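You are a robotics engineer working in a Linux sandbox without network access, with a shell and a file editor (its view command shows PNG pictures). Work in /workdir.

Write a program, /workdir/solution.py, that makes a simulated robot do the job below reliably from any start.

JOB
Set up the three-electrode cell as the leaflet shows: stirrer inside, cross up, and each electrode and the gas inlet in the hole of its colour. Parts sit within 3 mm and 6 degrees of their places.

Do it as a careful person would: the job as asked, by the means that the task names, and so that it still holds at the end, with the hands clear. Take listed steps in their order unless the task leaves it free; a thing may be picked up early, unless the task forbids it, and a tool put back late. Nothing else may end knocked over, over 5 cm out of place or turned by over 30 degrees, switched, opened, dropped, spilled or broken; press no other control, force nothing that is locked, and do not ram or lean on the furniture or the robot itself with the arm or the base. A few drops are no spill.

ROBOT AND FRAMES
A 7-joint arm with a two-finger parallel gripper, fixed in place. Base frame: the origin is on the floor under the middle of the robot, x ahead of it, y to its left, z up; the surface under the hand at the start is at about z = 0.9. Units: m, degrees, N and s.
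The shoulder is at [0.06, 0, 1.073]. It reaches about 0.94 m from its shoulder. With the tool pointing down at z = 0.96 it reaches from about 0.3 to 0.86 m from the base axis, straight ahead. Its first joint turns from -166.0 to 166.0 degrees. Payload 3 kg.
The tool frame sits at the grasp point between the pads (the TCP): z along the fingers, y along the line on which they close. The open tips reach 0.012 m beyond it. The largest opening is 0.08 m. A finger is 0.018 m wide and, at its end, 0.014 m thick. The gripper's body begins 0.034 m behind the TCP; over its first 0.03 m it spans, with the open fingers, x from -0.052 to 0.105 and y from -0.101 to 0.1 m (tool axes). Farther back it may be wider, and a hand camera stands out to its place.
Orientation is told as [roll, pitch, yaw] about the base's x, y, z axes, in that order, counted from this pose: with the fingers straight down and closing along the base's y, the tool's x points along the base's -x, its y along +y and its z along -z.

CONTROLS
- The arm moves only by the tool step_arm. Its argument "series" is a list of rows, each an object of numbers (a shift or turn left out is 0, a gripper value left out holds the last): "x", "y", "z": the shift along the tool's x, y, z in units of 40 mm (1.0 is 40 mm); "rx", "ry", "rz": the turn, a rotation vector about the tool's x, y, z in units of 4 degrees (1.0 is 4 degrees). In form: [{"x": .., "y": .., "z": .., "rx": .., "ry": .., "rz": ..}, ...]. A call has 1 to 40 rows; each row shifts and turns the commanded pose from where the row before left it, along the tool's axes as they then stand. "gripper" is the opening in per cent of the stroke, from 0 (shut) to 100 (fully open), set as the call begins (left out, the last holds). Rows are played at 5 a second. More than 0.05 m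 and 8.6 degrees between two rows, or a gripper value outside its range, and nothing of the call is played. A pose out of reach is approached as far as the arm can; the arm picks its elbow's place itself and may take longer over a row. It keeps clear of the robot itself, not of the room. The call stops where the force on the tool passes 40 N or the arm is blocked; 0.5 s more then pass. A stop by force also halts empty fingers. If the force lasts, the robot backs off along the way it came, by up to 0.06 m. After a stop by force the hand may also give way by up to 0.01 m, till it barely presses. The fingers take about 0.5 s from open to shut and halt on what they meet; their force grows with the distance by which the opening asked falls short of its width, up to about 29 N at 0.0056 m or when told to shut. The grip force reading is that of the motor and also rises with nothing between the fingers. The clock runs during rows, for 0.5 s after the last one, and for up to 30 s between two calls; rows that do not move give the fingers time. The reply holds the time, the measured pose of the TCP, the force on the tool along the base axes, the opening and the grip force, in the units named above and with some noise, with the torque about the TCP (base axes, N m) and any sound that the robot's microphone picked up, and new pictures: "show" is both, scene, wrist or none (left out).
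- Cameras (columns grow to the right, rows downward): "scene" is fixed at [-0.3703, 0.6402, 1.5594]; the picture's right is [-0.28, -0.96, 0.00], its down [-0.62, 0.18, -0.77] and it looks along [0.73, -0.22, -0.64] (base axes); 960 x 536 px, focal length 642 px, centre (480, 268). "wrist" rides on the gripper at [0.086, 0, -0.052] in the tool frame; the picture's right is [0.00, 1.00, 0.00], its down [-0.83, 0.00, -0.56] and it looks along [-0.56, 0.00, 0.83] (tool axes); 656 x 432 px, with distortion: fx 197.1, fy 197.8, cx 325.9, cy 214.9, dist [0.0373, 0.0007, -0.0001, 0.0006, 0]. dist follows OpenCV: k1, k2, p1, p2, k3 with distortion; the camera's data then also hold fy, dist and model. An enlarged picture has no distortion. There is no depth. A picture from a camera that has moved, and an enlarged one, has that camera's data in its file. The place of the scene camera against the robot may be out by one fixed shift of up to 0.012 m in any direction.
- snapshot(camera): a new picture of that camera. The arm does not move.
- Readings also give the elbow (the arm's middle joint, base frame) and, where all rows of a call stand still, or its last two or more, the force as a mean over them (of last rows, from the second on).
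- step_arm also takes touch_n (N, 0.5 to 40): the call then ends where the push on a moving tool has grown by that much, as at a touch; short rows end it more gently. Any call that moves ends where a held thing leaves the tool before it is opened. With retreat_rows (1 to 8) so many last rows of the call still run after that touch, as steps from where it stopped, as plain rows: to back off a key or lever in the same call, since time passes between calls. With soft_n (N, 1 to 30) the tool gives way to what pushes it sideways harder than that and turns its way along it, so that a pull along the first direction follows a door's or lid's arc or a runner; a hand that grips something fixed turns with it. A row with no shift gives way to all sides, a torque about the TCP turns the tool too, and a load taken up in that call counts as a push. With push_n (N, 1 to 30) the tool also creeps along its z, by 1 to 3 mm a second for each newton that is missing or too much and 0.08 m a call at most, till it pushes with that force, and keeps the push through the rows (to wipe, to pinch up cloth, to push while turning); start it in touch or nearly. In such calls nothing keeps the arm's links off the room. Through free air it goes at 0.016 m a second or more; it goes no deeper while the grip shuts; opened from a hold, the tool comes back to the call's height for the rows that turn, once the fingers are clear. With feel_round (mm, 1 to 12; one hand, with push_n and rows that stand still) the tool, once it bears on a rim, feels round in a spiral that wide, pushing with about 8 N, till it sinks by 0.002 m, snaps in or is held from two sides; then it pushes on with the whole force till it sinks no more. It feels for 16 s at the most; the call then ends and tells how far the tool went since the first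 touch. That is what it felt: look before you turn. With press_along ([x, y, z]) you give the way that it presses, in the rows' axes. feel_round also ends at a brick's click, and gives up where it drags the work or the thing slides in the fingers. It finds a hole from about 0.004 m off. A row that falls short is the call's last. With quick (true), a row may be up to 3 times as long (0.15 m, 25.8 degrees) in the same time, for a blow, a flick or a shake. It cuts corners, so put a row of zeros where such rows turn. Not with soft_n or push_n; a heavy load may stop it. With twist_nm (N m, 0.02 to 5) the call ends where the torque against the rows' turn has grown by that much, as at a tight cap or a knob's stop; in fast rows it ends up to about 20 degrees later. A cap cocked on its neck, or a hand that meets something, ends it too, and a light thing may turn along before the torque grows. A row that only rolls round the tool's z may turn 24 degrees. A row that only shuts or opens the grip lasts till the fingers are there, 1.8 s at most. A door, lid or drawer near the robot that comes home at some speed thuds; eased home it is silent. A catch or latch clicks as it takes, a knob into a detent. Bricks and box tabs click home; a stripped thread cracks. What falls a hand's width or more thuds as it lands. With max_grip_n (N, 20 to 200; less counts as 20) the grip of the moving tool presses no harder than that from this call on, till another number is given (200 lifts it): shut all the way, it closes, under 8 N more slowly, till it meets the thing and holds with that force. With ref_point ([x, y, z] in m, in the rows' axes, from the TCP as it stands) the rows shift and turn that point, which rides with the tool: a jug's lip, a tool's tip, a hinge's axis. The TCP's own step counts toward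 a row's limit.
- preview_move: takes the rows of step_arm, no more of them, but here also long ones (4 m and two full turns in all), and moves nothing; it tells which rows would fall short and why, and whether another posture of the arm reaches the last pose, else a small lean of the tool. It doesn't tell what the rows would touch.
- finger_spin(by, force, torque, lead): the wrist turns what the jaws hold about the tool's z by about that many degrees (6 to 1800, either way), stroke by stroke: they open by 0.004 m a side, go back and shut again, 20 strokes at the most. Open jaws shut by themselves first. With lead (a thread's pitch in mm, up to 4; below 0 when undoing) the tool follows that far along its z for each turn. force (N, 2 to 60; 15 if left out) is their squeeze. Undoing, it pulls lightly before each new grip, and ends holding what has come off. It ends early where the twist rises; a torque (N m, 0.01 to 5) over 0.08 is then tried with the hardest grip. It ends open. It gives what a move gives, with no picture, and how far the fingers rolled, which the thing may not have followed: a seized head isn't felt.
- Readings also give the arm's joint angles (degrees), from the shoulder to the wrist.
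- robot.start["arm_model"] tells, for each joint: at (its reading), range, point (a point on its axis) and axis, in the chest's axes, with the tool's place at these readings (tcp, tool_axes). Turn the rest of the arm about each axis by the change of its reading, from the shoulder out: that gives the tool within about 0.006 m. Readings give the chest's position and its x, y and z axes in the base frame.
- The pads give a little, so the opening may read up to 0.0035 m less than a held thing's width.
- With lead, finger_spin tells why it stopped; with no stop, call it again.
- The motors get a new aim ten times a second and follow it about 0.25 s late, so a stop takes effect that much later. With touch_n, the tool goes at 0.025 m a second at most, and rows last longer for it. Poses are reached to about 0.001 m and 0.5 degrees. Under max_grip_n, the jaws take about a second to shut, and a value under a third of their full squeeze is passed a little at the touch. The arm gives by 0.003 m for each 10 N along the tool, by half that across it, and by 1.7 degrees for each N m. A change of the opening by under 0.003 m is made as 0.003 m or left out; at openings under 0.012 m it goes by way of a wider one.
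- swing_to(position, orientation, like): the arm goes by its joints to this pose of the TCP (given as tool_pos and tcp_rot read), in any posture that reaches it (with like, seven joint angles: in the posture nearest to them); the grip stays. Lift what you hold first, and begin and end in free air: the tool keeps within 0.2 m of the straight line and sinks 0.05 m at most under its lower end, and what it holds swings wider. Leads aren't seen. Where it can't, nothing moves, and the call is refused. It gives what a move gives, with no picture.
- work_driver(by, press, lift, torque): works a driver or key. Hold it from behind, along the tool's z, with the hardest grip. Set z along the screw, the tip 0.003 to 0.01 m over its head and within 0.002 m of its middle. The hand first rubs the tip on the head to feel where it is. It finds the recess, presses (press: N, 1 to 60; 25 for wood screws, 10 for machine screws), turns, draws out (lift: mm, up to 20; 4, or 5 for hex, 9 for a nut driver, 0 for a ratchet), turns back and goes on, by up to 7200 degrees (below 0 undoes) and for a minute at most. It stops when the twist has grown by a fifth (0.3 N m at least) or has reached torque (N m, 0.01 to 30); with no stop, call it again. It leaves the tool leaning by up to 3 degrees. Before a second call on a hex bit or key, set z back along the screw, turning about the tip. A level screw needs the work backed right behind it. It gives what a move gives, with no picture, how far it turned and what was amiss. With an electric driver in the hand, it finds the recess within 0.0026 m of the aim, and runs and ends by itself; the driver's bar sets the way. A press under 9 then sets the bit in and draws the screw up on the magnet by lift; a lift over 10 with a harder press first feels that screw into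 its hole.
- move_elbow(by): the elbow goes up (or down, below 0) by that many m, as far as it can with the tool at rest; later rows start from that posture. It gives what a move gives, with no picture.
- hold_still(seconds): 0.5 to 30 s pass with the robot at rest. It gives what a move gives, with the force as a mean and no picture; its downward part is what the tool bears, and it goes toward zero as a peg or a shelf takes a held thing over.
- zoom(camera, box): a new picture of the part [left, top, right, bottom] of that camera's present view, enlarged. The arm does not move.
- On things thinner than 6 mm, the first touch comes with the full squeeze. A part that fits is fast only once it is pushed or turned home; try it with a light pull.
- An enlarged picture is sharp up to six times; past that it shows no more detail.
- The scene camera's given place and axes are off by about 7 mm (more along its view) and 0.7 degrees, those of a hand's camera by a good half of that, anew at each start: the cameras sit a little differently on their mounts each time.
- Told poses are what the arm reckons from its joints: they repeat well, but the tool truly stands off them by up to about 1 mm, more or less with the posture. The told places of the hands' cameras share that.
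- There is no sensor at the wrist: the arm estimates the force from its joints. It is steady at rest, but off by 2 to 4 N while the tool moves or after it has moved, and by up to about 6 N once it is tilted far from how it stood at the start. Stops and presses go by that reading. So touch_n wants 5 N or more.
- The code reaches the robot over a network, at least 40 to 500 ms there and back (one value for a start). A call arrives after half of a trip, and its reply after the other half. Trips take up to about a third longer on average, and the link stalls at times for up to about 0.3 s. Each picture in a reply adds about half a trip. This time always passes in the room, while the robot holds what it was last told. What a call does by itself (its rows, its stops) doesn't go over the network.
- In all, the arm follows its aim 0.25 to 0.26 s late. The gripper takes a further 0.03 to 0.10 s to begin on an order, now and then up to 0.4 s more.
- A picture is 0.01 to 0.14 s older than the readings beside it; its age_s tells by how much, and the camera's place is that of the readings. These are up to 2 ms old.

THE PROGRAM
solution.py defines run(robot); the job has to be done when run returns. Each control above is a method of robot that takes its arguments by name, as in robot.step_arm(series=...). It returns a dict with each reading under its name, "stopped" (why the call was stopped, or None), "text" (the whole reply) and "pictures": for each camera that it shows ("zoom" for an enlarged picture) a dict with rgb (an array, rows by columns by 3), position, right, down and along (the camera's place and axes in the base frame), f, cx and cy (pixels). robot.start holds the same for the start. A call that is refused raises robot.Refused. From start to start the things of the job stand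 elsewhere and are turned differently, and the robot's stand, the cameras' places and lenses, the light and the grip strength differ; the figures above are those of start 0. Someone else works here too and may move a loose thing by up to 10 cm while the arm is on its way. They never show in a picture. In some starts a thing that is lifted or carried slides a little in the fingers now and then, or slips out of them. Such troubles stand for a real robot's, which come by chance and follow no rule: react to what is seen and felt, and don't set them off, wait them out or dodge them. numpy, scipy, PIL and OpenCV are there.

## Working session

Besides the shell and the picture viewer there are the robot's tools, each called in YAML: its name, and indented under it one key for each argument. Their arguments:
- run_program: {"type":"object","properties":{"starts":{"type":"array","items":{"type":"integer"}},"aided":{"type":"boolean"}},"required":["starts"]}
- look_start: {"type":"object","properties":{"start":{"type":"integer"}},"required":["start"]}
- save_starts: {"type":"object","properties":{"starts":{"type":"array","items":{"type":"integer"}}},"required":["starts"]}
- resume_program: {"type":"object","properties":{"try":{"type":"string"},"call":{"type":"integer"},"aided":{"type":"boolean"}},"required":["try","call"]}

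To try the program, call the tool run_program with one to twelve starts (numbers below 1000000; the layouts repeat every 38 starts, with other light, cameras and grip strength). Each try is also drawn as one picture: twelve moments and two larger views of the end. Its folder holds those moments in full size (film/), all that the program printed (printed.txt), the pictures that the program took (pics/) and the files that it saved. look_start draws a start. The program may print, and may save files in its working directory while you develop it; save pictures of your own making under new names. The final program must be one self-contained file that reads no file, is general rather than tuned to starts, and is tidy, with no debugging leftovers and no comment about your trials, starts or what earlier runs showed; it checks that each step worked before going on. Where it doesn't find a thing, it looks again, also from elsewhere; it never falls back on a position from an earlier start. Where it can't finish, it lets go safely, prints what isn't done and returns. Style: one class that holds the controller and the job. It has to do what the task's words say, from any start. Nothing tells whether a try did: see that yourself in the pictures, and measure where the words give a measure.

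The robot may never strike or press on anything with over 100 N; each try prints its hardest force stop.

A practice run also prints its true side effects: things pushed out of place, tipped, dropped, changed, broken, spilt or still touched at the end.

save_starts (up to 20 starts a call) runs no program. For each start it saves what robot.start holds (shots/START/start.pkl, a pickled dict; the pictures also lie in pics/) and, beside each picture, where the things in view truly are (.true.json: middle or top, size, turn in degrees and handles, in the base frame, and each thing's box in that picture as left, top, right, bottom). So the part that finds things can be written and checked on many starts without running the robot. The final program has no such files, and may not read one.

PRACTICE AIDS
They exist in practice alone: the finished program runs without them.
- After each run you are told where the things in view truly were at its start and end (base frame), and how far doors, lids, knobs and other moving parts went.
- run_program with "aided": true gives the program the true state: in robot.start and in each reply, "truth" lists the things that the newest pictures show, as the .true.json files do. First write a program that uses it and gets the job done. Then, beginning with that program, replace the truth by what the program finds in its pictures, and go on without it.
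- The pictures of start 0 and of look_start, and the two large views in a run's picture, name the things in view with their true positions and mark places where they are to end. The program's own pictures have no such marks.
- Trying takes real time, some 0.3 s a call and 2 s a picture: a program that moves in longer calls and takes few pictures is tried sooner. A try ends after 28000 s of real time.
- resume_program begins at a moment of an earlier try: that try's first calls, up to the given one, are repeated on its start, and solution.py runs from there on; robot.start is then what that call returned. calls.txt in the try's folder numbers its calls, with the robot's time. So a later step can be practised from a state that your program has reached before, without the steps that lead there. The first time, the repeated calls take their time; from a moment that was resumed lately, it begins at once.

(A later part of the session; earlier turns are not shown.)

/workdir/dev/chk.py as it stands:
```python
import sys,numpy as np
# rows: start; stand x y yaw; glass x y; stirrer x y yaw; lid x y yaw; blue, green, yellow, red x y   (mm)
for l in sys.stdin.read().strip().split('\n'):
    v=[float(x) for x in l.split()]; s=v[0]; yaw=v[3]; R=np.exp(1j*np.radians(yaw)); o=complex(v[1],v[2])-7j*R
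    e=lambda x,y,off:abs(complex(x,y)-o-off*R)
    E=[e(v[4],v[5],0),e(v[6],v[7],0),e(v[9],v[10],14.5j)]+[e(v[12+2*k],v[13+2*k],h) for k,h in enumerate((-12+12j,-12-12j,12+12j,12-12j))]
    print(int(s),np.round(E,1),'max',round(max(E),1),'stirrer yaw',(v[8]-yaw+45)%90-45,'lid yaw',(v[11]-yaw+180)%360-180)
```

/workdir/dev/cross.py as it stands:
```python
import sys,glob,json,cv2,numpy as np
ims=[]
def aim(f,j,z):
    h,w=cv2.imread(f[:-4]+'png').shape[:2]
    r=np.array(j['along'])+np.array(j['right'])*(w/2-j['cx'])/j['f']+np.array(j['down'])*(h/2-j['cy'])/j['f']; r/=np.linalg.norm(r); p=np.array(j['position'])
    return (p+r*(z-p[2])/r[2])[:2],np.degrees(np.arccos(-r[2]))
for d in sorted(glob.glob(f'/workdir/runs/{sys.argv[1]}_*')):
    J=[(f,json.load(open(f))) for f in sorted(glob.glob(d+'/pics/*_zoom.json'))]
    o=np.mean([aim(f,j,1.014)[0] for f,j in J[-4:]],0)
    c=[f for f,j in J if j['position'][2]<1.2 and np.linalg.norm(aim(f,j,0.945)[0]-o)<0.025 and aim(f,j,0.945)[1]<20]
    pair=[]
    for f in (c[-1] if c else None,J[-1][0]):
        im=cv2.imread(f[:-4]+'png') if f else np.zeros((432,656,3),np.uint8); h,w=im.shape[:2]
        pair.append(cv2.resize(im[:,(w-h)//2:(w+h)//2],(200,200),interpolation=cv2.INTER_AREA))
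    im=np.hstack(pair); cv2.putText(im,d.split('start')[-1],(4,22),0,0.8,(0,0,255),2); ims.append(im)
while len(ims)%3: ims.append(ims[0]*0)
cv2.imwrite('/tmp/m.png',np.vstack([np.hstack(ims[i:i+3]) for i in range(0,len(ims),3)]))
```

View /tmp/m85.png

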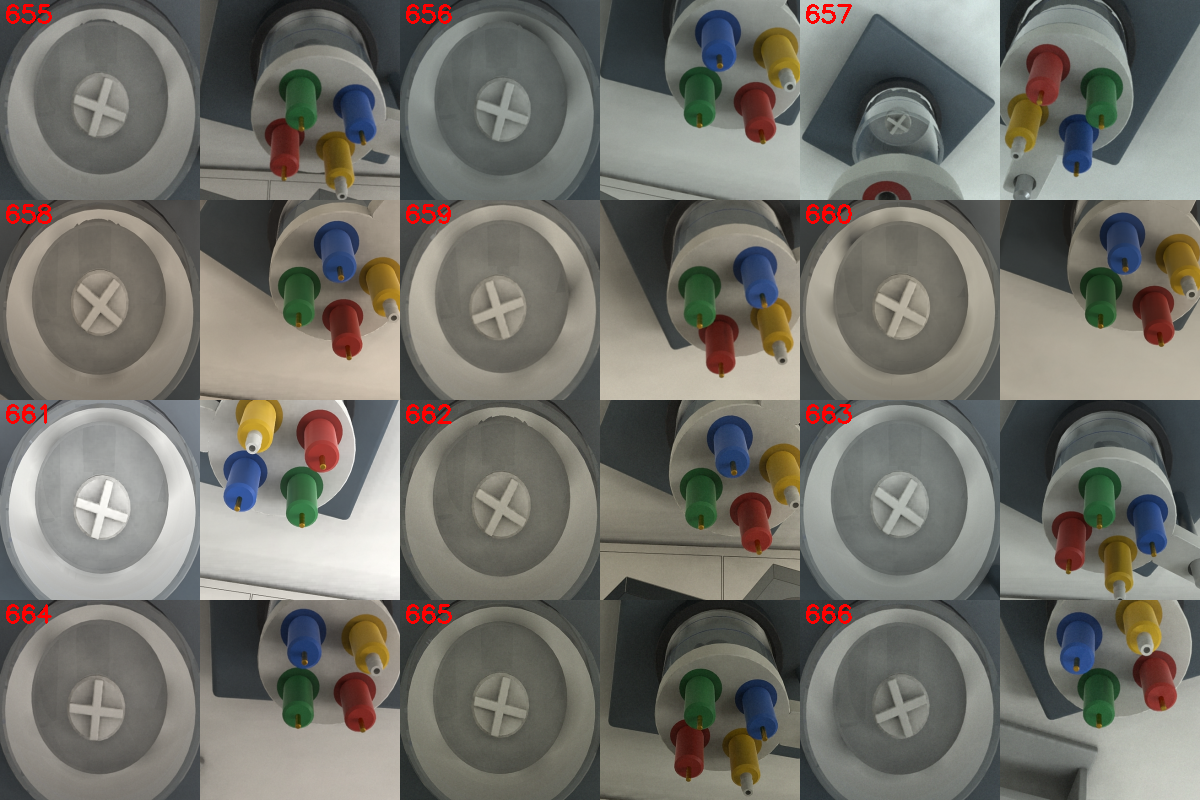

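run_program:
  starts: [667,668,669,670,671,672,673,674,675,676,677,678]

```text
start 667: the program ran to its end; ended at 474 s after 269 calls; force stops 0; side effects: none; picture: runs/086_start667/film.png
truly, at the start (base frame, m): cell stand middle [0.416, 0.329, 0.957], turned 34.0 degrees; glass cell middle [0.136, 0.538, 0.93], turned 76.0 degrees; stirrer disc middle [0.319, 0.654, 0.907], turned 152.0 degrees; cell lid middle [0.344, 0.531, 0.909], turned 141.0 degrees; reference electrode middle [0.542, 0.416, 0.953], turned -40.0 degrees; working electrode middle [0.572, 0.39, 0.953], turned -40.0 degrees; gas inlet middle [0.603, 0.365, 0.954], turned -40.0 degrees; counter electrode middle [0.633, 0.339, 0.953], turned -40.0 degrees; electrode cell leaflet middle [0.548, 0.66, 1.033], turned -44.0 degrees; electrode holder middle [0.587, 0.378, 0.93], turned -40.0 degrees; lid rest middle [0.207, 0.73, 0.903], turned -45.0 degrees
truly, at the end (base frame, m): cell stand middle [0.416, 0.329, 0.957], turned 34.0 degrees; glass cell middle [0.42, 0.323, 0.96], turned -35.0 degrees; stirrer disc middle [0.42, 0.325, 0.94], turned -146.0 degrees; cell lid middle [0.412, 0.335, 0.992], turned 33.0 degrees; reference electrode middle [0.403, 0.326, 0.995], turned -6.0 degrees; working electrode middle [0.416, 0.306, 0.995], turned -12.0 degrees; gas inlet middle [0.423, 0.339, 0.996], turned 68.0 degrees; counter electrode middle [0.437, 0.319, 0.995], turned 48.0 degrees; electrode holder middle [0.588, 0.378, 0.93], turned -40.0 degrees; electrode cell leaflet middle [0.548, 0.66, 1.033], turned -44.0 degrees
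Trouble: the lid slipped out of the fingers.
The cell is set up.

start 668: the program ran to its end; ended at 441 s after 277 calls; force stops 0; side effects: none; picture: runs/086_start668/film.png
truly, at the start (base frame, m): cell stand middle [0.302, 0.502, 0.957], turned 25.0 degrees; glass cell middle [0.417, 0.302, 0.93], turned 30.0 degrees; stirrer disc middle [0.399, 0.428, 0.907], turned 168.0 degrees; cell lid middle [0.393, 0.806, 0.912], turned -64.0 degrees; reference electrode middle [0.469, 0.455, 0.953], turned -44.0 degrees; working electrode middle [0.498, 0.427, 0.953], turned -44.0 degrees; gas inlet middle [0.526, 0.4, 0.954], turned -44.0 degrees; counter electrode middle [0.555, 0.372, 0.953], turned -44.0 degrees; lid rest middle [0.356, 0.715, 0.903], turned -33.0 degrees
truly, at the end (base frame, m): cell stand middle [0.302, 0.502, 0.957], turned 25.0 degrees; glass cell middle [0.306, 0.496, 0.96], turned 130.0 degrees; stirrer disc middle [0.306, 0.495, 0.94], turned 25.0 degrees; cell lid middle [0.3, 0.509, 0.992], turned 26.0 degrees; reference electrode middle [0.29, 0.502, 0.995], turned -119.0 degrees; working electrode middle [0.301, 0.48, 0.995], turned -24.0 degrees; gas inlet middle [0.312, 0.512, 0.996], turned -64.0 degrees; counter electrode middle [0.322, 0.491, 0.995], turned 26.0 degrees; electrode holder middle [0.512, 0.414, 0.93], turned -44.0 degrees; lid rest middle [0.356, 0.715, 0.903], turned -33.0 degrees; electrode cell leaflet middle [0.636, 0.534, 1.033], turned -46.0 degrees
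The cell is set up.

start 669: the program ran to its end; ended at 388 s after 241 calls; force stops 0; side effects: none; picture: runs/086_start669/film.png
truly, at the start (base frame, m): cell stand middle [0.423, 0.46, 0.957], turned 100.0 degrees; glass cell middle [0.366, 0.603, 0.93], turned -48.0 degrees; stirrer disc middle [0.157, 0.625, 0.907], turned -144.0 degrees; cell lid middle [0.24, 0.531, 0.909], turned -83.0 degrees; reference electrode middle [0.558, 0.381, 0.953], turned -80.0 degrees; working electrode middle [0.565, 0.341, 0.953], turned -80.0 degrees; gas inlet middle [0.572, 0.302, 0.954], turned -80.0 degrees; counter electrode middle [0.579, 0.263, 0.953], turned -80.0 degrees; lid rest middle [0.243, 0.695, 0.903], turned -45.0 degrees
truly, at the end (base frame, m): cell stand middle [0.423, 0.46, 0.957], turned 100.0 degrees; glass cell middle [0.43, 0.462, 0.96], turned -74.0 degrees; stirrer disc middle [0.43, 0.462, 0.94], turned -171.0 degrees; cell lid middle [0.415, 0.46, 0.992], turned 100.0 degrees; reference electrode middle [0.42, 0.449, 0.995], turned -50.0 degrees; working electrode middle [0.444, 0.452, 0.995], turned 25.0 degrees; gas inlet middle [0.416, 0.472, 0.996], turned -79.0 degrees; counter electrode middle [0.44, 0.476, 0.995], turned -106.0 degrees; electrode cell leaflet middle [0.637, 0.605, 1.033], turned -44.0 degrees; electrode holder middle [0.569, 0.321, 0.93], turned -80.0 degrees
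The cell is set up.

start 670: the program ran to its end; ended at 457 s after 272 calls; force stops 0; side effects: none; picture: runs/086_start670/film.png
truly, at the start (base frame, m): cell stand middle [0.267, 0.483, 0.957], turned -44.0 degrees; glass cell middle [0.086, 0.497, 0.93], turned 58.0 degrees; stirrer disc middle [0.207, 0.832, 0.913], turned -172.0 degrees; cell lid middle [0.195, 0.602, 0.909], turned -147.0 degrees; reference electrode middle [0.347, 0.381, 0.953], turned -49.0 degrees; working electrode middle [0.373, 0.35, 0.953], turned -49.0 degrees; gas inlet middle [0.399, 0.32, 0.954], turned -49.0 degrees; counter electrode middle [0.425, 0.29, 0.953], turned -49.0 degrees; electrode holder middle [0.386, 0.335, 0.93], turned -49.0 degrees; electrode cell leaflet middle [0.466, 0.678, 1.033], turned -45.0 degrees
truly, at the end (base frame, m): cell stand middle [0.267, 0.483, 0.957], turned -44.0 degrees; glass cell middle [0.263, 0.478, 0.96], turned 149.0 degrees; stirrer disc middle [0.263, 0.479, 0.94], turned -134.0 degrees; cell lid middle [0.273, 0.489, 0.992], turned -43.0 degrees; reference electrode middle [0.263, 0.495, 0.995], turned 7.0 degrees; working electrode middle [0.246, 0.477, 0.995], turned -108.0 degrees; gas inlet middle [0.28, 0.479, 0.996], turned -63.0 degrees; counter electrode middle [0.264, 0.461, 0.995], turned -48.0 degrees; electrode cell leaflet middle [0.466, 0.678, 1.033], turned -45.0 degrees; electrode holder middle [0.386, 0.335, 0.93], turned -49.0 degrees
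The cell is set up.

start 671: the program ran to its end; ended at 477 s after 268 calls; force stops 0; side effects: none; picture: runs/086_start671/film.png
truly, at the start (base frame, m): cell stand middle [0.541, 0.535, 0.957], turned 130.0 degrees; glass cell middle [0.384, 0.428, 0.93], turned -11.0 degrees; stirrer disc middle [0.352, 0.633, 0.907], turned 36.0 degrees; cell lid middle [0.307, 0.72, 0.915], turned -105.0 degrees; reference electrode middle [0.641, 0.389, 0.953], turned -52.0 degrees; working electrode middle [0.665, 0.358, 0.953], turned -52.0 degrees; gas inlet middle [0.69, 0.326, 0.954], turned -52.0 degrees; counter electrode middle [0.715, 0.295, 0.953], turned -52.0 degrees
truly, at the end (base frame, m): cell stand middle [0.468, 0.601, 0.957], turned 120.0 degrees; glass cell middle [0.474, 0.605, 0.96], turned -11.0 degrees; stirrer disc middle [0.474, 0.605, 0.94], turned 119.0 degrees; cell lid middle [0.461, 0.597, 0.992], turned 120.0 degrees; reference electrode middle [0.47, 0.588, 0.995], turned 92.0 degrees; working electrode middle [0.49, 0.6, 0.995], turned -107.0 degrees; gas inlet middle [0.458, 0.609, 0.996], turned 43.0 degrees; counter electrode middle [0.479, 0.621, 0.995], turned -56.0 degrees; lid rest middle [0.279, 0.685, 0.903], turned -52.0 degrees
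Trouble: the views of the stand do not agree.
The cell is set up.

start 672: the program ran to its end; ended at 386 s after 244 calls; force stops 0; side effects: none; picture: runs/086_start672/film.png
truly, at the start (base frame, m): cell stand middle [0.251, 0.563, 0.957], turned 3.0 degrees; glass cell middle [0.028, 0.412, 0.93], turned 43.0 degrees; stirrer disc middle [0.011, 0.665, 0.913], turned 124.0 degrees; cell lid middle [0.301, 0.43, 0.909], turned -94.0 degrees; reference electrode middle [0.444, 0.527, 0.953], turned 27.0 degrees; working electrode middle [0.479, 0.545, 0.953], turned 27.0 degrees; gas inlet middle [0.515, 0.563, 0.954], turned 27.0 degrees; counter electrode middle [0.55, 0.581, 0.953], turned 27.0 degrees
truly, at the end (base frame, m): cell stand middle [0.251, 0.563, 0.957], turned 3.0 degrees; glass cell middle [0.252, 0.556, 0.96], turned -174.0 degrees; stirrer disc middle [0.251, 0.556, 0.94], turned 3.0 degrees; cell lid middle [0.251, 0.57, 0.992], turned 3.0 degrees; reference electrode middle [0.239, 0.567, 0.995], turned -21.0 degrees; working electrode middle [0.24, 0.543, 0.995], turned 15.0 degrees; gas inlet middle [0.263, 0.568, 0.996], turned 55.0 degrees; counter electrode middle [0.264, 0.544, 0.995], turned 65.0 degrees; electrode cell leaflet middle [0.325, 0.779, 1.033], turned 8.0 degrees; electrode holder middle [0.498, 0.554, 0.93], turned 27.0 degrees; lid rest middle [0.022, 0.601, 0.903], turned 9.0 degrees
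The cell is set up.

start 673: the program ran to its end; ended at 462 s after 302 calls; force stops 0; side effects: none; picture: runs/086_start673/film.png
truly, at the start (base frame, m): cell stand middle [0.281, 0.632, 0.957], turned 49.0 degrees; glass cell middle [0.351, 0.421, 0.93], turned 64.0 degrees; stirrer disc middle [0.319, 0.501, 0.907], turned -172.0 degrees; cell lid middle [0.081, 0.735, 0.915], turned 7.0 degrees; reference electrode middle [0.505, 0.462, 0.953], turned -60.0 degrees; working electrode middle [0.525, 0.428, 0.953], turned -60.0 degrees; gas inlet middle [0.545, 0.393, 0.954], turned -60.0 degrees; counter electrode middle [0.565, 0.358, 0.953], turned -60.0 degrees; electrode holder middle [0.535, 0.41, 0.93], turned -60.0 degrees
truly, at the end (base frame, m): cell stand middle [0.281, 0.632, 0.957], turned 49.0 degrees; glass cell middle [0.287, 0.627, 0.96], turned -12.0 degrees; stirrer disc middle [0.287, 0.627, 0.94], turned 139.0 degrees; cell lid middle [0.275, 0.636, 0.992], turned 49.0 degrees; reference electrode middle [0.269, 0.626, 0.995], turned -63.0 degrees; working electrode middle [0.288, 0.61, 0.995], turned -16.0 degrees; gas inlet middle [0.285, 0.644, 0.996], turned -41.0 degrees; counter electrode middle [0.304, 0.627, 0.995], turned 35.0 degrees; electrode cell leaflet middle [0.549, 0.69, 1.033], turned -40.0 degrees
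Trouble: the reference electrode slipped out of the fingers.
The cell is set up.

start 674: the program ran to its end; ended at 378 s after 254 calls; force stops 0; side effects: none; picture: runs/086_start674/film.png
truly, at the start (base frame, m): cell stand middle [0.406, 0.444, 0.957], turned -115.0 degrees; glass cell middle [0.134, 0.544, 0.93], turned 96.0 degrees; stirrer disc middle [0.269, 0.53, 0.907], turned -155.0 degrees; cell lid middle [0.315, 0.604, 0.909], turned -117.0 degrees; reference electrode middle [0.539, 0.378, 0.953], turned -41.0 degrees; working electrode middle [0.569, 0.351, 0.953], turned -41.0 degrees; gas inlet middle [0.599, 0.325, 0.954], turned -41.0 degrees; counter electrode middle [0.63, 0.299, 0.953], turned -41.0 degrees; lid rest middle [0.243, 0.695, 0.903], turned -45.0 degrees
truly, at the end (base frame, m): cell stand middle [0.406, 0.444, 0.957], turned -115.0 degrees; glass cell middle [0.4, 0.447, 0.96], turned 133.0 degrees; stirrer disc middle [0.401, 0.446, 0.94], turned -114.0 degrees; cell lid middle [0.413, 0.44, 0.992], turned -114.0 degrees; reference electrode middle [0.415, 0.452, 0.995], turned -65.0 degrees; working electrode middle [0.394, 0.462, 0.995], turned 29.0 degrees; gas inlet middle [0.406, 0.43, 0.996], turned 5.0 degrees; counter electrode middle [0.384, 0.44, 0.995], turned -100.0 degrees; electrode cell leaflet middle [0.561, 0.615, 1.033], turned -40.0 degrees; electrode holder middle [0.584, 0.338, 0.93], turned -41.0 degrees
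The cell is set up.

start 675: the program ran to its end; ended at 387 s after 245 calls; force stops 0; side effects: none; picture: runs/086_start675/film.png
truly, at the start (base frame, m): cell stand middle [0.422, 0.525, 0.957], turned 79.0 degrees; glass cell middle [0.265, 0.674, 0.93], turned -81.0 degrees; stirrer disc middle [0.156, 0.569, 0.907], turned -158.0 degrees; cell lid middle [0.161, 0.757, 0.915], turned 171.0 degrees; reference electrode middle [0.534, 0.374, 0.953], turned -8.0 degrees; working electrode middle [0.574, 0.369, 0.953], turned -8.0 degrees; gas inlet middle [0.613, 0.364, 0.954], turned -8.0 degrees; counter electrode middle [0.653, 0.358, 0.953], turned -8.0 degrees; electrode holder middle [0.593, 0.366, 0.93], turned -8.0 degrees
truly, at the end (base frame, m): cell stand middle [0.422, 0.525, 0.957], turned 79.0 degrees; glass cell middle [0.429, 0.523, 0.96], turned -137.0 degrees; stirrer disc middle [0.429, 0.524, 0.94], turned -101.0 degrees; cell lid middle [0.415, 0.526, 0.992], turned 79.0 degrees; reference electrode middle [0.416, 0.514, 0.995], turned 47.0 degrees; working electrode middle [0.439, 0.509, 0.995], turned 67.0 degrees; gas inlet middle [0.42, 0.537, 0.996], turned 21.0 degrees; counter electrode middle [0.444, 0.533, 0.995], turned -54.0 degrees; electrode holder middle [0.593, 0.366, 0.93], turned -8.0 degrees; electrode cell leaflet middle [0.523, 0.758, 1.033], turned -46.0 degrees
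The cell is set up.

start 676: the program ran to its end; ended at 616 s after 336 calls; force stops 0; side effects: none; picture: runs/086_start676/film.png
truly, at the start (base frame, m): cell stand middle [0.561, 0.515, 0.957], turned -59.0 degrees; glass cell middle [0.405, 0.644, 0.93], turned 44.0 degrees; stirrer disc middle [0.409, 0.745, 0.91], turned -45.0 degrees; cell lid middle [0.317, 0.583, 0.909], turned 44.0 degrees; reference electrode middle [0.664, 0.428, 0.953], turned -37.0 degrees; working electrode middle [0.696, 0.404, 0.953], turned -37.0 degrees; gas inlet middle [0.728, 0.38, 0.954], turned -37.0 degrees; counter electrode middle [0.76, 0.356, 0.953], turned -37.0 degrees
truly, at the end (base frame, m): cell stand middle [0.561, 0.515, 0.957], turned -59.0 degrees; glass cell middle [0.555, 0.511, 0.96], turned 155.0 degrees; stirrer disc middle [0.555, 0.511, 0.94], turned -59.0 degrees; cell lid middle [0.567, 0.519, 0.992], turned -59.0 degrees; reference electrode middle [0.559, 0.527, 0.995], turned 96.0 degrees; working electrode middle [0.537, 0.515, 0.995], turned -91.0 degrees; gas inlet middle [0.571, 0.507, 0.996], turned 33.0 degrees; counter electrode middle [0.55, 0.494, 0.995], turned -62.0 degrees; electrode holder middle [0.712, 0.392, 0.93], turned -37.0 degrees
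Trouble: the fingers did not close on the stirrer as they should.
Trouble: the reference electrode slipped out of the fingers.
The cell is set up.

start 677: the program ran to its end; ended at 592 s after 308 calls; force stops 0; side effects: none; picture: runs/086_start677/film.png
truly, at the start (base frame, m): cell stand middle [0.36, 0.533, 0.957], turned 17.0 degrees; glass cell middle [0.318, 0.687, 0.93], turned -123.0 degrees; stirrer disc middle [0.233, 0.701, 0.907], turned 129.0 degrees; cell lid middle [0.112, 0.743, 0.915], turned -158.0 degrees; reference electrode middle [0.464, 0.392, 0.953], turned -13.0 degrees; working electrode middle [0.503, 0.384, 0.953], turned -13.0 degrees; gas inlet middle [0.542, 0.375, 0.954], turned -13.0 degrees; counter electrode middle [0.581, 0.366, 0.953], turned -13.0 degrees
truly, at the end (base frame, m): cell stand middle [0.36, 0.533, 0.957], turned 17.0 degrees; glass cell middle [0.362, 0.526, 0.96], turned -61.0 degrees; stirrer disc middle [0.362, 0.526, 0.94], turned -73.0 degrees; cell lid middle [0.358, 0.54, 0.992], turned 17.0 degrees; reference electrode middle [0.347, 0.534, 0.995], turned -16.0 degrees; working electrode middle [0.354, 0.511, 0.995], turned 0.0 degrees; gas inlet middle [0.37, 0.541, 0.996], turned 50.0 degrees; counter electrode middle [0.377, 0.518, 0.995], turned 104.0 degrees; electrode holder middle [0.523, 0.379, 0.93], turned -13.0 degrees; electrode cell leaflet middle [0.536, 0.749, 1.033], turned -45.0 degrees
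Trouble: the counter electrode slipped out of the fingers.
The cell is set up.

start 678: the program ran to its end; ended at 370 s after 242 calls; force stops 0; side effects: none; picture: runs/086_start678/film.png
truly, at the start (base frame, m): cell stand middle [0.427, 0.391, 0.957], turned -51.0 degrees; glass cell middle [0.281, 0.314, 0.93], turned -88.0 degrees; stirrer disc middle [0.256, 0.759, 0.907], turned 93.0 degrees; cell lid middle [0.169, 0.491, 0.909], turned -159.0 degrees; reference electrode middle [0.439, 0.207, 0.953], turned -36.0 degrees; working electrode middle [0.472, 0.184, 0.953], turned -36.0 degrees; gas inlet middle [0.504, 0.16, 0.954], turned -36.0 degrees; counter electrode middle [0.536, 0.136, 0.953], turned -36.0 degrees; electrode holder middle [0.488, 0.172, 0.93], turned -36.0 degrees; electrode cell leaflet middle [0.617, 0.5, 1.033], turned -44.0 degrees
truly, at the end (base frame, m): cell stand middle [0.427, 0.391, 0.957], turned -51.0 degrees; glass cell middle [0.422, 0.387, 0.96], turned 42.0 degrees; stirrer disc middle [0.422, 0.387, 0.94], turned -140.0 degrees; cell lid middle [0.433, 0.396, 0.992], turned -50.0 degrees; reference electrode middle [0.423, 0.403, 0.995], turned 108.0 degrees; working electrode middle [0.405, 0.387, 0.995], turned -71.0 degrees; gas inlet middle [0.439, 0.385, 0.996], turned 39.0 degrees; counter electrode middle [0.421, 0.37, 0.995], turned -21.0 degrees; electrode cell leaflet middle [0.617, 0.5, 1.033], turned -44.0 degrees; electrode holder middle [0.488, 0.172, 0.93], turned -36.0 degrees
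The cell is set up.
```

```bash
cd /workdir && python3 dev/chk.py <<'EOF'
667 416 329 34 420 323 420 325 -146 412 335 33 403 326 416 306 423 339 437 319
668 302 502 25 306 496 306 495 25 300 509 26 290 502 301 480 312 512 322 491
669 423 460 100 430 462 430 462 -171 415 460 100 420 449 444 452 416 472 440 476
670 267 483 -44 263 478 263 479 -134 273 489 -43 263 495 246 477 280 479 264 461
671 468 601 120 474 605 474 605 119 461 597 120 470 588 490 600 458 609 479 621
672 251 563 3 252 556 251 556 3 251 570 3 239 567 240 543 263 568 264 544
673 281 632 49 287 627 287 627 139 275 636 49 269 626 288 610 285 644 304 627
674 406 444 -115 400 447 401 446 -114 413 440 -114 415 452 394 462 406 430 384 440
675 422 525 79 429 523 429 524 -101 415 526 79 416 514 439 509 420 537 444 533
676 561 515 -59 555 511 555 511 -59 567 519 -59 559 527 537 515 571 507 550 494
677 360 533 17 362 526 362 526 -73 358 540 17 347 534 354 511 370 541 377 518
678 427 391 -51 422 387 422 387 -140 433 396 -50 423 403 405 387 439 385 421 370
EOF
python3 dev/cross.py 086; cp /tmp/m.png /tmp/m86.png; cmp solution.py runs/086_start678/solution.py && cmp solution.py runs/084_start643/solution.py && echo "solution.py is the tested file"; echo slips; grep -l slipped runs/08[456]_*/printed.txt | wc -l; grep -h Trouble runs/08[456]_*/printed.txt | sort | uniq -c
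```

```text
667 [0.2 1.8 0.3 0.5 0.9 0.9 1. ] max 1.8 stirrer yaw 0.0 lid yaw -1.0
668 [1.1 1.2 1.2 1.1 1.9 1.3 1.6] max 1.9 stirrer yaw 0.0 lid yaw 1.0
669 [0.8 0.8 1.4 1.7 0.6 1.1 1. ] max 1.7 stirrer yaw -1.0 lid yaw 0.0
670 [0.9 1.3 1.  1.2 1.1 1.2 1.6] max 1.6 stirrer yaw 0.0 lid yaw 1.0
671 [0.5 0.5 0.6 0.3 0.5 0.3 0.6] max 0.6 stirrer yaw -1.0 lid yaw 0.0
672 [0.6 0.4 0.6 0.4 0.4 0.7 0.7] max 0.7 stirrer yaw 0.0 lid yaw 0.0
673 [0.8 0.8 1.  0.4 0.7 0.4 1.8] max 1.8 stirrer yaw 0.0 lid yaw 0.0
674 [0.3 1.7 0.9 1.  0.9 1.1 1.2] max 1.7 stirrer yaw 1.0 lid yaw 1.0
675 [0.7 0.4 0.6 1.2 0.9 1.  1.1] max 1.2 stirrer yaw 0.0 lid yaw 0.0
676 [0.4 0.4 0.5 0.9 1.6 0.5 1.3] max 1.6 stirrer yaw 0.0 lid yaw 0.0
677 [0.3 0.3 0.3 0.3 0.3 0.3 0.3] max 0.3 stirrer yaw 0.0 lid yaw 0.0
678 [0.6 0.6 0.3 0.6 1.4 0.6 1.2] max 1.4 stirrer yaw 1.0 lid yaw 1.0
solution.py is the tested file
slips
7
      1 Trouble: the arm did not get where it was sent.
      3 Trouble: the counter electrode slipped out of the fingers.
      1 Trouble: the fingers did not close on the glass as they should.
      2 Trouble: the fingers did not close on the stirrer as they should.
      2 Trouble: the glass is not where it was.
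      1 Trouble: the glass slipped out of the fingers.
      1 Trouble: the lid slipped out of the fingers.
      2 Trouble: the reference electrode slipped out of the fingers.
      4 Trouble: the views of the stand do not agree.
      1 Trouble: two views of the lid do not agree.
```

View /tmp/m86.png

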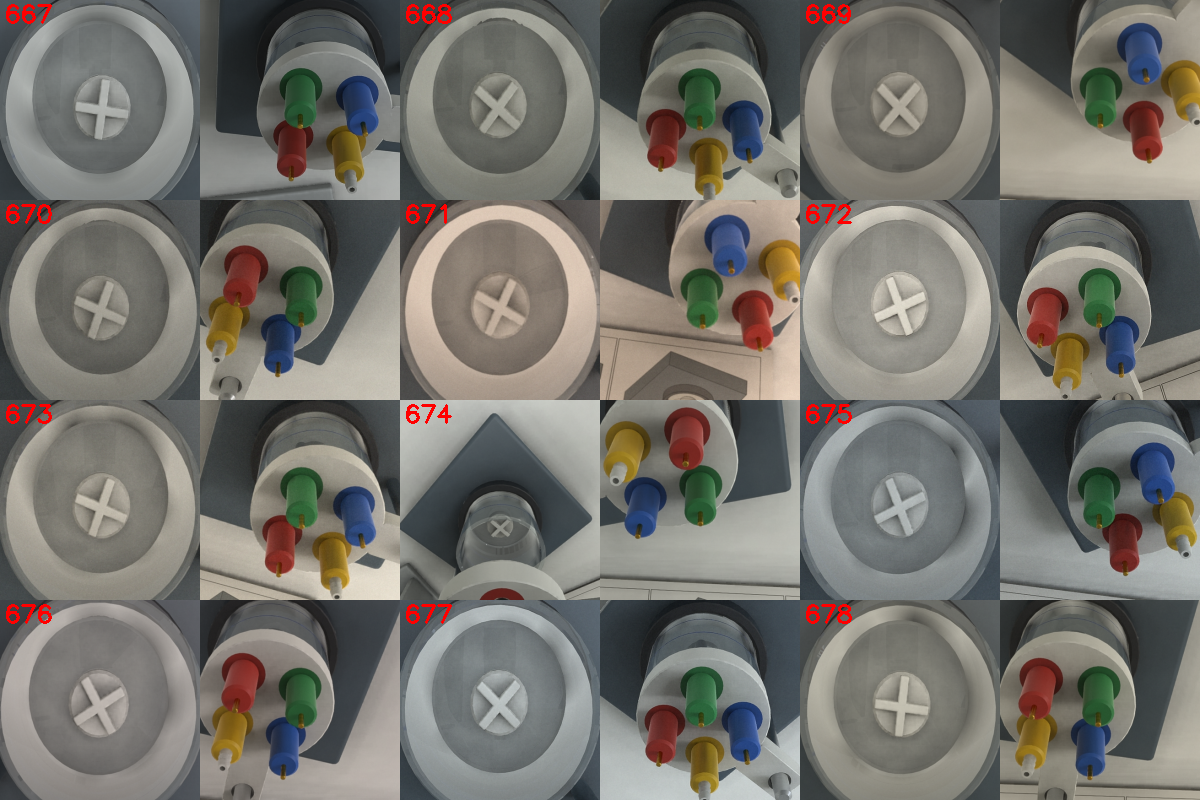

